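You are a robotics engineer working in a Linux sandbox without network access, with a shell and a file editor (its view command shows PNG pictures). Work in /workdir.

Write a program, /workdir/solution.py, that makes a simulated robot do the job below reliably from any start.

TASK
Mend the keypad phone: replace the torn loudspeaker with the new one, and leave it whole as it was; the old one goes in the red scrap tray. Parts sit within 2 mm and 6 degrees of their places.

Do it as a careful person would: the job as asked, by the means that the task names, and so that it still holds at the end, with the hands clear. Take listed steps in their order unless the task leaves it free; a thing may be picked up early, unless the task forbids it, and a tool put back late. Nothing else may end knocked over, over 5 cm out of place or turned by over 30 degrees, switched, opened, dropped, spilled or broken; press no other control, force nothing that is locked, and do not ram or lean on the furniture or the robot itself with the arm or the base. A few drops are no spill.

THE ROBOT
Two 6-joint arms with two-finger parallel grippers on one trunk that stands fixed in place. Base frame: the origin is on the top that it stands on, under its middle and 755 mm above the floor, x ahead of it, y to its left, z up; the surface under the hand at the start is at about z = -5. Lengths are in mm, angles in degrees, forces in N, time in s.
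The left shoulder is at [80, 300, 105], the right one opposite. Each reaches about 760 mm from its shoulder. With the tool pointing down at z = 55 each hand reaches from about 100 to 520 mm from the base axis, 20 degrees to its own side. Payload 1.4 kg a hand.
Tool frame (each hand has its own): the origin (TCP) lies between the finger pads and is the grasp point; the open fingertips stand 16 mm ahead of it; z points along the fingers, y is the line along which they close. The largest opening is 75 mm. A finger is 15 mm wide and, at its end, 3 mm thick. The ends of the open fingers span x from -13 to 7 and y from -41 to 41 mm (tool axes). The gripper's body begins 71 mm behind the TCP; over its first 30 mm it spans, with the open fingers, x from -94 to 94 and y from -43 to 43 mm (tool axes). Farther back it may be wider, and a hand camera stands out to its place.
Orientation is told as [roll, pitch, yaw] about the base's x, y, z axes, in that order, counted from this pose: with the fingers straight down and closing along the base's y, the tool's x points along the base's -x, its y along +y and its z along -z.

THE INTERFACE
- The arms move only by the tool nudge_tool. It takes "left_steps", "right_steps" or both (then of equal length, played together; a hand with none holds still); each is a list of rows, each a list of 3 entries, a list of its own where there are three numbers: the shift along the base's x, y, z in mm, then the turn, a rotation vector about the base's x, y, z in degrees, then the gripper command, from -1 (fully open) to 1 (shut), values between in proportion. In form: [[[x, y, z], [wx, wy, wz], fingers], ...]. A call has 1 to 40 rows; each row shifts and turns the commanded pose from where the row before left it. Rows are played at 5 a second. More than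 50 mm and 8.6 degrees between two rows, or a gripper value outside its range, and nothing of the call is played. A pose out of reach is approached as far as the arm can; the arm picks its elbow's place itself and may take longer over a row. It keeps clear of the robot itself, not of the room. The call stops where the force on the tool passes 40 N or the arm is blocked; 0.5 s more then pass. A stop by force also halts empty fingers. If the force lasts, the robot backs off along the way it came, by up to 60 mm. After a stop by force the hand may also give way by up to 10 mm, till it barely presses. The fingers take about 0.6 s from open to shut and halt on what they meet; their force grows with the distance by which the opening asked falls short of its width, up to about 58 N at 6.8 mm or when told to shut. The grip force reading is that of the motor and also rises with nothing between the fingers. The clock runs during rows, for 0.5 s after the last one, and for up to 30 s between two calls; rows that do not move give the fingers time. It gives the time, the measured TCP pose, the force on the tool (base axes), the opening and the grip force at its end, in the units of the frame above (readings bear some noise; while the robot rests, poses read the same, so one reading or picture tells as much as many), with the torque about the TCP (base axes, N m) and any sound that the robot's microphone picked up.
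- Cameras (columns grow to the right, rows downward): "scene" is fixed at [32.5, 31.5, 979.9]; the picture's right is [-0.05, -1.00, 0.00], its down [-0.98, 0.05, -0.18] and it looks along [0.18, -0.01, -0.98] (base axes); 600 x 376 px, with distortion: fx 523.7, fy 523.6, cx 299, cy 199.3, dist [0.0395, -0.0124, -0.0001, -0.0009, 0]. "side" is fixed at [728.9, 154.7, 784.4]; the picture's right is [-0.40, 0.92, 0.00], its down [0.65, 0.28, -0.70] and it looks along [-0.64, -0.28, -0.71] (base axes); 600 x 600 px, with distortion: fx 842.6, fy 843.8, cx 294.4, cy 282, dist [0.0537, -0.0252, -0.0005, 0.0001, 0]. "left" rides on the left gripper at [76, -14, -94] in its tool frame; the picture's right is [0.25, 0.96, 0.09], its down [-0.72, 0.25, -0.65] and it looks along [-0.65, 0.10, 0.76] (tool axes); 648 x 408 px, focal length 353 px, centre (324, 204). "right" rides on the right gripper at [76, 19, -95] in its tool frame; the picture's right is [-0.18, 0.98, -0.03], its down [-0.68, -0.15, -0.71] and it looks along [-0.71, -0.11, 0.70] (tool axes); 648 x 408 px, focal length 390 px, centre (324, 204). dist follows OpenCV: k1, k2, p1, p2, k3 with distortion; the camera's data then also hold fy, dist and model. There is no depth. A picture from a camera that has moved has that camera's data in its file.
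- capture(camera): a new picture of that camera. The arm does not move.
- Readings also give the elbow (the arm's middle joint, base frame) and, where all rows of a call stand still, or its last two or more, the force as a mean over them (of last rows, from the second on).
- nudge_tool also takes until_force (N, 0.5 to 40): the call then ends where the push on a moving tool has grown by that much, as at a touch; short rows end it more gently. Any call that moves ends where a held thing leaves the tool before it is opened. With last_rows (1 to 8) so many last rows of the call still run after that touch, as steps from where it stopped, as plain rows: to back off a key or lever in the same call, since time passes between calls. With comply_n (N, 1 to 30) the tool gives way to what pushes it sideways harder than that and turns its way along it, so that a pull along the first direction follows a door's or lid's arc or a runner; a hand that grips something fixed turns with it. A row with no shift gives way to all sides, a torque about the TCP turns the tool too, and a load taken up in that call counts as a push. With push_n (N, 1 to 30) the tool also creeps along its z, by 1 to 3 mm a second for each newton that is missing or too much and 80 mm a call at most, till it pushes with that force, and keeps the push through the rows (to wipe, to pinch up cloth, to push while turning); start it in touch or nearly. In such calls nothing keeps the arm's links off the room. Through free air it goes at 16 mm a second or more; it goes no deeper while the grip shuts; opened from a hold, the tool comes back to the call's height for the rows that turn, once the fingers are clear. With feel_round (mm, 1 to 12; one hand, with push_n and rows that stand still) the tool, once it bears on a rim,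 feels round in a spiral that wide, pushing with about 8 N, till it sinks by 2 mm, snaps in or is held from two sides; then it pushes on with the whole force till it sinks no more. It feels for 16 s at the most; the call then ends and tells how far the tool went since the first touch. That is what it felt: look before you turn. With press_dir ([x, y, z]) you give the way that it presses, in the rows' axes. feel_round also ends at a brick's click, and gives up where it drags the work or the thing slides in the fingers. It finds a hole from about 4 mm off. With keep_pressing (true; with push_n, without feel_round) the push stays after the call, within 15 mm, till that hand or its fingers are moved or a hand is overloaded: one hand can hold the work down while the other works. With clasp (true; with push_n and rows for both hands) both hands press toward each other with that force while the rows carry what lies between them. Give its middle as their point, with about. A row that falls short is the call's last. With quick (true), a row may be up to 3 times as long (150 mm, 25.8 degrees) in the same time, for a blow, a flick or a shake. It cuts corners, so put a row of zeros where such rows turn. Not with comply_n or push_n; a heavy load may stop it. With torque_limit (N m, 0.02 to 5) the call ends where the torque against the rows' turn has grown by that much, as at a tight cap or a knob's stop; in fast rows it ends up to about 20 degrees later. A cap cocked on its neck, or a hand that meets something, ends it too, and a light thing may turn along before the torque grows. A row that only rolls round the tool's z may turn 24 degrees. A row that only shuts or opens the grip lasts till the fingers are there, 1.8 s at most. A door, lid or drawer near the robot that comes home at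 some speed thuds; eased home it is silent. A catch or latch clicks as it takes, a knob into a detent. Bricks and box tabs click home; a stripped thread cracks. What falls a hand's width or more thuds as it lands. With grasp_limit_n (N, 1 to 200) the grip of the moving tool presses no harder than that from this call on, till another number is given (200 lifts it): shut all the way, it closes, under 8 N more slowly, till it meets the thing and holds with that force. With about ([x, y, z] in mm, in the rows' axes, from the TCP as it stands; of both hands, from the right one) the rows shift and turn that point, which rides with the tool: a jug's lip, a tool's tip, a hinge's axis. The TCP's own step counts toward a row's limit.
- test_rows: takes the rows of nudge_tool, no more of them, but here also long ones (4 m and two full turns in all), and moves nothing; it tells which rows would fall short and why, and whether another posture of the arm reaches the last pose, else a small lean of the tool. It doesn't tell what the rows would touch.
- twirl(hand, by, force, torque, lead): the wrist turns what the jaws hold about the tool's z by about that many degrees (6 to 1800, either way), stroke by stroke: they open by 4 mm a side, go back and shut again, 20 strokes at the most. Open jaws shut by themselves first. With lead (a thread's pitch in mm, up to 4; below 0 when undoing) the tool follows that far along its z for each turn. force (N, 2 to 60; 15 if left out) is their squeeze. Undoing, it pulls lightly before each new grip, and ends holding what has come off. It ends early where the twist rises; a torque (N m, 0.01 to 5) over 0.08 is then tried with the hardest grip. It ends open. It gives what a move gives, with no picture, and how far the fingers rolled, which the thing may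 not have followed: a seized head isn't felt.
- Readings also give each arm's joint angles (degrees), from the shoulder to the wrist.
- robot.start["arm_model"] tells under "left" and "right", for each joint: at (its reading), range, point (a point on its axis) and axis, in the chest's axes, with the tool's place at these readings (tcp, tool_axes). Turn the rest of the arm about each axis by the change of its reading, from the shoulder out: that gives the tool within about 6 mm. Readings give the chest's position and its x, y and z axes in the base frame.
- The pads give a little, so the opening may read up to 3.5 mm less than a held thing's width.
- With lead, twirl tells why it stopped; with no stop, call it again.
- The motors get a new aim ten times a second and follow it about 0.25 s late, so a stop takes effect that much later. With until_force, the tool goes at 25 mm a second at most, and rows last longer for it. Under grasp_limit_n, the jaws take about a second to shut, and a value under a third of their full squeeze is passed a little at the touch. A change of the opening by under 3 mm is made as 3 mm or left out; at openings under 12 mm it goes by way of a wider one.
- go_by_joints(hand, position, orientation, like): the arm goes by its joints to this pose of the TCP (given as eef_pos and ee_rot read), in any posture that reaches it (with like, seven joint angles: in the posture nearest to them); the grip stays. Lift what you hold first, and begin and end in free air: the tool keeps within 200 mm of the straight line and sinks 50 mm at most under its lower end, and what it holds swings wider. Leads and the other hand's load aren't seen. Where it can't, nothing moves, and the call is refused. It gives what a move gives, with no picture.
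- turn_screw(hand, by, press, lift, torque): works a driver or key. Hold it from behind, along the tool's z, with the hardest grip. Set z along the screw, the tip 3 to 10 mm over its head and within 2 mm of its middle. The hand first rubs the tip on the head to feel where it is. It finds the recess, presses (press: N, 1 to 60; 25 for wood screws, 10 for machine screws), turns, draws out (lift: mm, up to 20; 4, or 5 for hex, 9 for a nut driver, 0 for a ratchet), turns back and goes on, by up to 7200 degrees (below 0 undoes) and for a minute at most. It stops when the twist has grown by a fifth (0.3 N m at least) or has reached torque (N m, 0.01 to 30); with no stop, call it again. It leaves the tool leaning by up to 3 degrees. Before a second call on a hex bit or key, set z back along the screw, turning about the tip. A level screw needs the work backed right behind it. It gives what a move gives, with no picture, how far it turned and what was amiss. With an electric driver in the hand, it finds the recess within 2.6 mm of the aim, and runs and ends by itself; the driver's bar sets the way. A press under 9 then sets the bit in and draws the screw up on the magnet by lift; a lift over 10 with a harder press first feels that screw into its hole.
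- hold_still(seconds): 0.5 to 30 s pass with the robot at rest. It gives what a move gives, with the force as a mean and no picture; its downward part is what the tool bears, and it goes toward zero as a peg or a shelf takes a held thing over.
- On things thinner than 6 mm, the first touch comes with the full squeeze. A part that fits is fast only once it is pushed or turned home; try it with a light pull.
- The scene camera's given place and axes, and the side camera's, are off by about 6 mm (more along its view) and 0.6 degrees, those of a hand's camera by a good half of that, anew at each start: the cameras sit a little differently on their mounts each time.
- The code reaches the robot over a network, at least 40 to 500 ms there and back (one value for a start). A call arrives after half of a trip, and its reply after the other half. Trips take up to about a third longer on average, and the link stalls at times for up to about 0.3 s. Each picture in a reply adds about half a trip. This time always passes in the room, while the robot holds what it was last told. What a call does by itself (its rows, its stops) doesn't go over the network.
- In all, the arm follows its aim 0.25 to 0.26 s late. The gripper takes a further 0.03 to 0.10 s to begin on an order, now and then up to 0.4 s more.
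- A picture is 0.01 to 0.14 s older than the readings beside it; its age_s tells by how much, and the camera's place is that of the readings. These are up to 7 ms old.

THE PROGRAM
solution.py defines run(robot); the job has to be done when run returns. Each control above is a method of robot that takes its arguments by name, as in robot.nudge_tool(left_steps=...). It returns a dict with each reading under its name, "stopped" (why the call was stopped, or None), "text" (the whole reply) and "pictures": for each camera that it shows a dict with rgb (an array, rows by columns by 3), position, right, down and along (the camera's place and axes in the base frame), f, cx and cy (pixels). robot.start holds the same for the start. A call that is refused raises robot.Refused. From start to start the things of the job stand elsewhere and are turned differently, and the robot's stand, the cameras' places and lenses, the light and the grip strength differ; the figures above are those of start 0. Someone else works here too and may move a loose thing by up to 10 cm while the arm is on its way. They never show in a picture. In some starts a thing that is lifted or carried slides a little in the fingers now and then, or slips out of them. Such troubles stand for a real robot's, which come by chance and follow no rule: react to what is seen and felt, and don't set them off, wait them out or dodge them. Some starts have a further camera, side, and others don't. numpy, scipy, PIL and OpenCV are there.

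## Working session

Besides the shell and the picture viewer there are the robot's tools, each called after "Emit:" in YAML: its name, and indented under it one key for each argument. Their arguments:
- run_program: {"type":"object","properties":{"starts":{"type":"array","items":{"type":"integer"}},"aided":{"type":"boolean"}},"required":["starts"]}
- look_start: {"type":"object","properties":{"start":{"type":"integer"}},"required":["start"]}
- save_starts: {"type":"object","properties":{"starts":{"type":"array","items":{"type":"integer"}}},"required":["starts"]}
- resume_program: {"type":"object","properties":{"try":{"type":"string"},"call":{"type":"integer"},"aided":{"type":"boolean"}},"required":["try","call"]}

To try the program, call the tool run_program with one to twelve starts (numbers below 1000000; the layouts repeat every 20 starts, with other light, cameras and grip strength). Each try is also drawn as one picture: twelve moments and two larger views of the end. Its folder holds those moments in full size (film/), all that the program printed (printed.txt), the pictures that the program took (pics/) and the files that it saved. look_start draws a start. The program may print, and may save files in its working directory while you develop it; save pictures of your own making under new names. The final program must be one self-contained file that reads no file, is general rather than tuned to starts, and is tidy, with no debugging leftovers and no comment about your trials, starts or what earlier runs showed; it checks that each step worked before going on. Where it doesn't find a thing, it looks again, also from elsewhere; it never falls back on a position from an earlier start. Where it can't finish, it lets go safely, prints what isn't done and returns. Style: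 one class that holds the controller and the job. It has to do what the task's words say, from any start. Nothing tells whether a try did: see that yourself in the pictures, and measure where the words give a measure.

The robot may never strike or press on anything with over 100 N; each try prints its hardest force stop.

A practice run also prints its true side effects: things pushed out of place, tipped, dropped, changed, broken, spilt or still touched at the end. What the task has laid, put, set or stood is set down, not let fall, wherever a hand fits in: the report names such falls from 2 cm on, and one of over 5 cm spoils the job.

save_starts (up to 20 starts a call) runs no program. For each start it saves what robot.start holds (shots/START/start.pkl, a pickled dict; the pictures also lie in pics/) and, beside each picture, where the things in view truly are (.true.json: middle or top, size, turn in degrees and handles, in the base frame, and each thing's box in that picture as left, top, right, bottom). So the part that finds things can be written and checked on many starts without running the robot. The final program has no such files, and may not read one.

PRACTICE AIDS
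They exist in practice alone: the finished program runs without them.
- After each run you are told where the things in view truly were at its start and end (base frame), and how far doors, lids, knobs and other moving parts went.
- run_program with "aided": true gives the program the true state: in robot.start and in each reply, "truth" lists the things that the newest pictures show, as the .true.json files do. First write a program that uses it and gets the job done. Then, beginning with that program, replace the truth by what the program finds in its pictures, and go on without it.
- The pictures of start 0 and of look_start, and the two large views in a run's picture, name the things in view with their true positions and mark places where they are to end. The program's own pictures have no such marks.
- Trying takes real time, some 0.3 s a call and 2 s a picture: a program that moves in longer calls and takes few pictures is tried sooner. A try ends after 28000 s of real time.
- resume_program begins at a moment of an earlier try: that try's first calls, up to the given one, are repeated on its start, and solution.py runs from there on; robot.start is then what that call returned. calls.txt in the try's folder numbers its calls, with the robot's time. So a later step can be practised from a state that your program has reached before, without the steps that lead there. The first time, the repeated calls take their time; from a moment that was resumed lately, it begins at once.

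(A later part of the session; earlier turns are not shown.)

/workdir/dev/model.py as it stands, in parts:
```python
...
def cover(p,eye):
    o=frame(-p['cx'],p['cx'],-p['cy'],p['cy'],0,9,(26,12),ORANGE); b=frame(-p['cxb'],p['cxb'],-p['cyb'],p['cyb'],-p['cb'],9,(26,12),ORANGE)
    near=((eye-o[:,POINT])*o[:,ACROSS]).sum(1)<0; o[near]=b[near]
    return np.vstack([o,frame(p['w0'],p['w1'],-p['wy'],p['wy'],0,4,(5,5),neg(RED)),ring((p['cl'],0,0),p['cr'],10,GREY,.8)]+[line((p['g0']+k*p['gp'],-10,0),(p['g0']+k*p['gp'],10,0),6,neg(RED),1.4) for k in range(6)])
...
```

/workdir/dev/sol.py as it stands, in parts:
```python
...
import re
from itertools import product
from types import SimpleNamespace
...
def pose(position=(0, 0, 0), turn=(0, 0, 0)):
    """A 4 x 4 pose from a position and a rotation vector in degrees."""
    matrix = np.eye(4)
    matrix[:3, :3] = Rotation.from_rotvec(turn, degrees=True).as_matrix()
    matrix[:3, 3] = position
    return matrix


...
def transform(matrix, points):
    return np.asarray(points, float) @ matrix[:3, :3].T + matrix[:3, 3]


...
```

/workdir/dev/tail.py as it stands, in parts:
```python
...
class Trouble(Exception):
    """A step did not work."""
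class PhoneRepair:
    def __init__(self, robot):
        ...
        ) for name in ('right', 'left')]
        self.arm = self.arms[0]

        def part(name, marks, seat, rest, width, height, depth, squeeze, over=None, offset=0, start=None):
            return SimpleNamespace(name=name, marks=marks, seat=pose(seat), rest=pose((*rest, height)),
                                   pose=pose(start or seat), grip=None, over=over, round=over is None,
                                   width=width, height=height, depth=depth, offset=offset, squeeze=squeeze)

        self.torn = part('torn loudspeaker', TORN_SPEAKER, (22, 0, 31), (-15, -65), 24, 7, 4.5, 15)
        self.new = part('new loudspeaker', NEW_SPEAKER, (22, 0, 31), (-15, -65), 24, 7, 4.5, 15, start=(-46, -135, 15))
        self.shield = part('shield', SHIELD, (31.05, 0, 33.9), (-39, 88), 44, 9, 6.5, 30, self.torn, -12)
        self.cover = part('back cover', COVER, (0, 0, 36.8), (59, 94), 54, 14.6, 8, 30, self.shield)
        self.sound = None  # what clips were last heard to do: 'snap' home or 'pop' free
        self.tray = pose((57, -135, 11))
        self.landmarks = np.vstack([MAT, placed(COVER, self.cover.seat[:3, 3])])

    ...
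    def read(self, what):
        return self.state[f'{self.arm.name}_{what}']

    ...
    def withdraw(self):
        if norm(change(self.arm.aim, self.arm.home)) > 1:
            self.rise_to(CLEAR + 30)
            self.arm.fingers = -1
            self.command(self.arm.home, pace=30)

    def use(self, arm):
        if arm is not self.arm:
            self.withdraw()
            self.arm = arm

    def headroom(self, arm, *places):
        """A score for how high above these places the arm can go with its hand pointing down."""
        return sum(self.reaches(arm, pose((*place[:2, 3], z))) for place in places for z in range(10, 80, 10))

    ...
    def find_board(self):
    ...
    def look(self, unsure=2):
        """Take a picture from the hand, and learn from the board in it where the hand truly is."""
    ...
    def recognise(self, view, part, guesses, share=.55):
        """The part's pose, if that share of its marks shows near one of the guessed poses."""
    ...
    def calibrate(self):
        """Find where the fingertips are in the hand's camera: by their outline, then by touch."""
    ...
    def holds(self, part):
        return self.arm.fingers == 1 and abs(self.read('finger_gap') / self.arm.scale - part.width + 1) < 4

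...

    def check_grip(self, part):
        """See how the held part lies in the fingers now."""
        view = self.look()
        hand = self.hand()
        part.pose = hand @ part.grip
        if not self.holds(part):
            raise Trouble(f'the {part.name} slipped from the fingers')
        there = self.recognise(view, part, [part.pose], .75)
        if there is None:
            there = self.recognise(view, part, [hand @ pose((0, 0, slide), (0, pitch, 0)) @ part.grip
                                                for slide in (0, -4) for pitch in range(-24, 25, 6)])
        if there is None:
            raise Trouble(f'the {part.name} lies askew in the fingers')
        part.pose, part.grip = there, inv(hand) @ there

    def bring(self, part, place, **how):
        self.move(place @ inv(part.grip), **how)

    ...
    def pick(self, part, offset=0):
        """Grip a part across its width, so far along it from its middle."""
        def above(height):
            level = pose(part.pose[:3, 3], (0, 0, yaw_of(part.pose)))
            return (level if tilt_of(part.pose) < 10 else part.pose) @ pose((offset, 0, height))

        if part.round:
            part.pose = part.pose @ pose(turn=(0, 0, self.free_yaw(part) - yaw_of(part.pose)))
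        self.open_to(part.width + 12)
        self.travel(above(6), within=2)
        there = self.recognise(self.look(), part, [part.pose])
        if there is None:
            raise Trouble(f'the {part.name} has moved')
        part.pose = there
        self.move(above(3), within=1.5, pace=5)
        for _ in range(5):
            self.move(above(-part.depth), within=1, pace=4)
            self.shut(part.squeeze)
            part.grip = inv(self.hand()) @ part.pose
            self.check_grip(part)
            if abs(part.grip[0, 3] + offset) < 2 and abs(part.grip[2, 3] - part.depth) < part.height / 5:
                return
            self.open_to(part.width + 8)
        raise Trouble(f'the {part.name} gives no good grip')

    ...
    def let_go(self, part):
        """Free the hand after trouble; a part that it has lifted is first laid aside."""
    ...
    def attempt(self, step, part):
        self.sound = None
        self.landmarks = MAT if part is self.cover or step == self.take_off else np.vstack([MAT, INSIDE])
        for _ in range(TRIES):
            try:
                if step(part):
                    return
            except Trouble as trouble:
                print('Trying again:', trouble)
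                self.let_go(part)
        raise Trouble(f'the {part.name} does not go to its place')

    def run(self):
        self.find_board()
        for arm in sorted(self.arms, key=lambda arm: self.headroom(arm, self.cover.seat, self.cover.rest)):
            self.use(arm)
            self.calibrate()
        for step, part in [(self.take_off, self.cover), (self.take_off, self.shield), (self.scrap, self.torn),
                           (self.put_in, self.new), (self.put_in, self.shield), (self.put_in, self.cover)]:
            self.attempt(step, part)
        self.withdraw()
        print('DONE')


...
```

View /workdir/view/a.png

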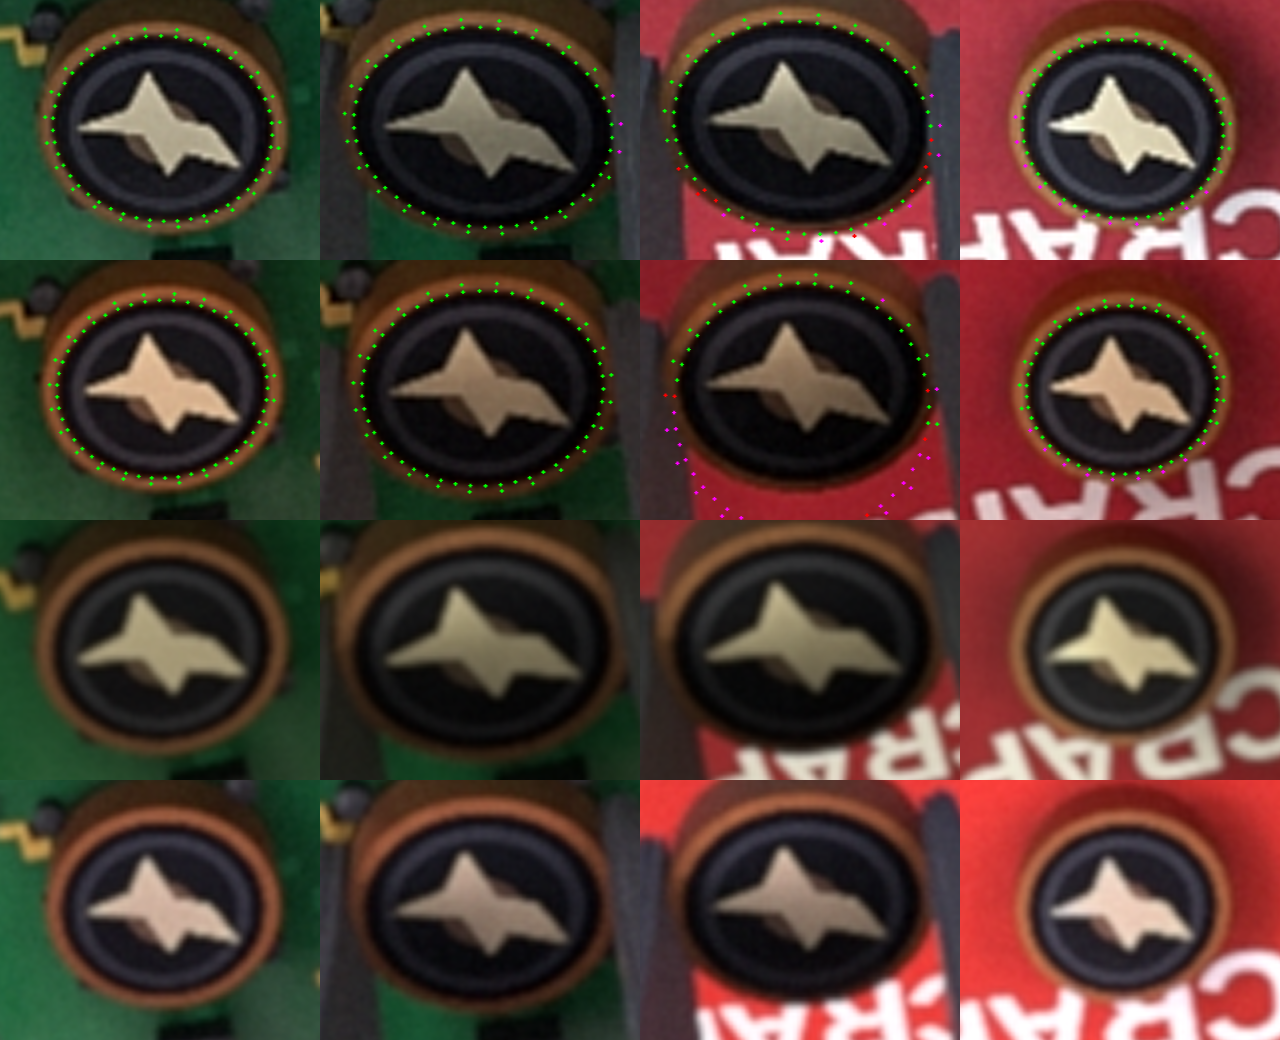

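```bash
cd /workdir/dev && python3 - <<'E'
t=open('tail.py').read()
a=t.index("    def check_grip"); b=t.index("    def bring")
t=t[:a]+'''    def check_grip(self, part):
        """Check that the part is still held. Tells whether it shows well enough to say how it lies."""
        view = self.look()
        hand = self.hand()
        part.pose = hand @ part.grip
        if not self.holds(part):
            raise Trouble(f'the {part.name} slipped from the fingers')
        slid = [hand @ pose((0, 0, down), (0, pitch, 0)) @ part.grip for down in (0, -4) for pitch in range(-24, 25, 6)]
        for guesses in ([part.pose], slid):
            there = self.recognise(view, part, guesses, .75)
            if there is not None:
                part.pose, part.grip = there, inv(hand) @ there
                return True
        return False

'''+t[b:]
t=t.replace('''            self.check_grip(part)
            if abs(part.grip[0, 3] + offset) < 2 and abs(part.grip[2, 3] - part.depth) < part.height / 5:''','''            self.check_grip(part)
            along, _, depth = transform(part.grip, (offset, 0, 0))
            if abs(along) < 2 and -1 < depth - part.depth < part.height / 5:''')
a=t.index("    def run(self)")
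t=t[:a]+'''    def get_ready(self):
        self.find_board()
        for arm in sorted(self.arms, key=lambda arm: self.headroom(arm, self.cover.seat, self.cover.rest)):
            self.use(arm)
            self.calibrate()

    def run(self):
        steps = [('take off', self.take_off, self.cover), ('take off', self.take_off, self.shield),
                 ('scrap', self.scrap, self.torn), ('put in', self.put_in, self.new),
                 ('put back', self.put_in, self.shield), ('put back', self.put_in, self.cover)]
        try:
            self.get_ready()
            while steps:
                self.attempt(*steps[0][1:])
                del steps[0]
            print('The phone is mended.')
        except (Trouble, self.robot.Refused) as trouble:
            print(f'Giving up: {trouble}.')
            print('Not done:', '; '.join(f'{words} the {part.name}' for words, _, part in steps))
        with suppress(Trouble, self.robot.Refused):
            self.withdraw()


def run(robot):
    PhoneRepair(robot).run()
'''
t=t.replace('''            except Trouble as trouble:
                print('Trying again:', trouble)
                self.let_go(part)''','''            except (Trouble, self.robot.Refused) as trouble:
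                print(f'Trying again: {trouble}.')
                with suppress(Trouble):
                    self.let_go(part)''')
t=t.replace("24, 7, 4.5, 15","24, 7, 5, 15")
open('tail.py','w').write(t)
h=open('head.py').read().replace("from itertools","from contextlib import suppress\nfrom itertools"); open('head.py','w').write(h)
E
cat head.py tail.py > sol.py; sed -i 's/\[-9:\]/[-4:]/' dbg.py; python3 -c "import sol"
```

```text
(no output)
```

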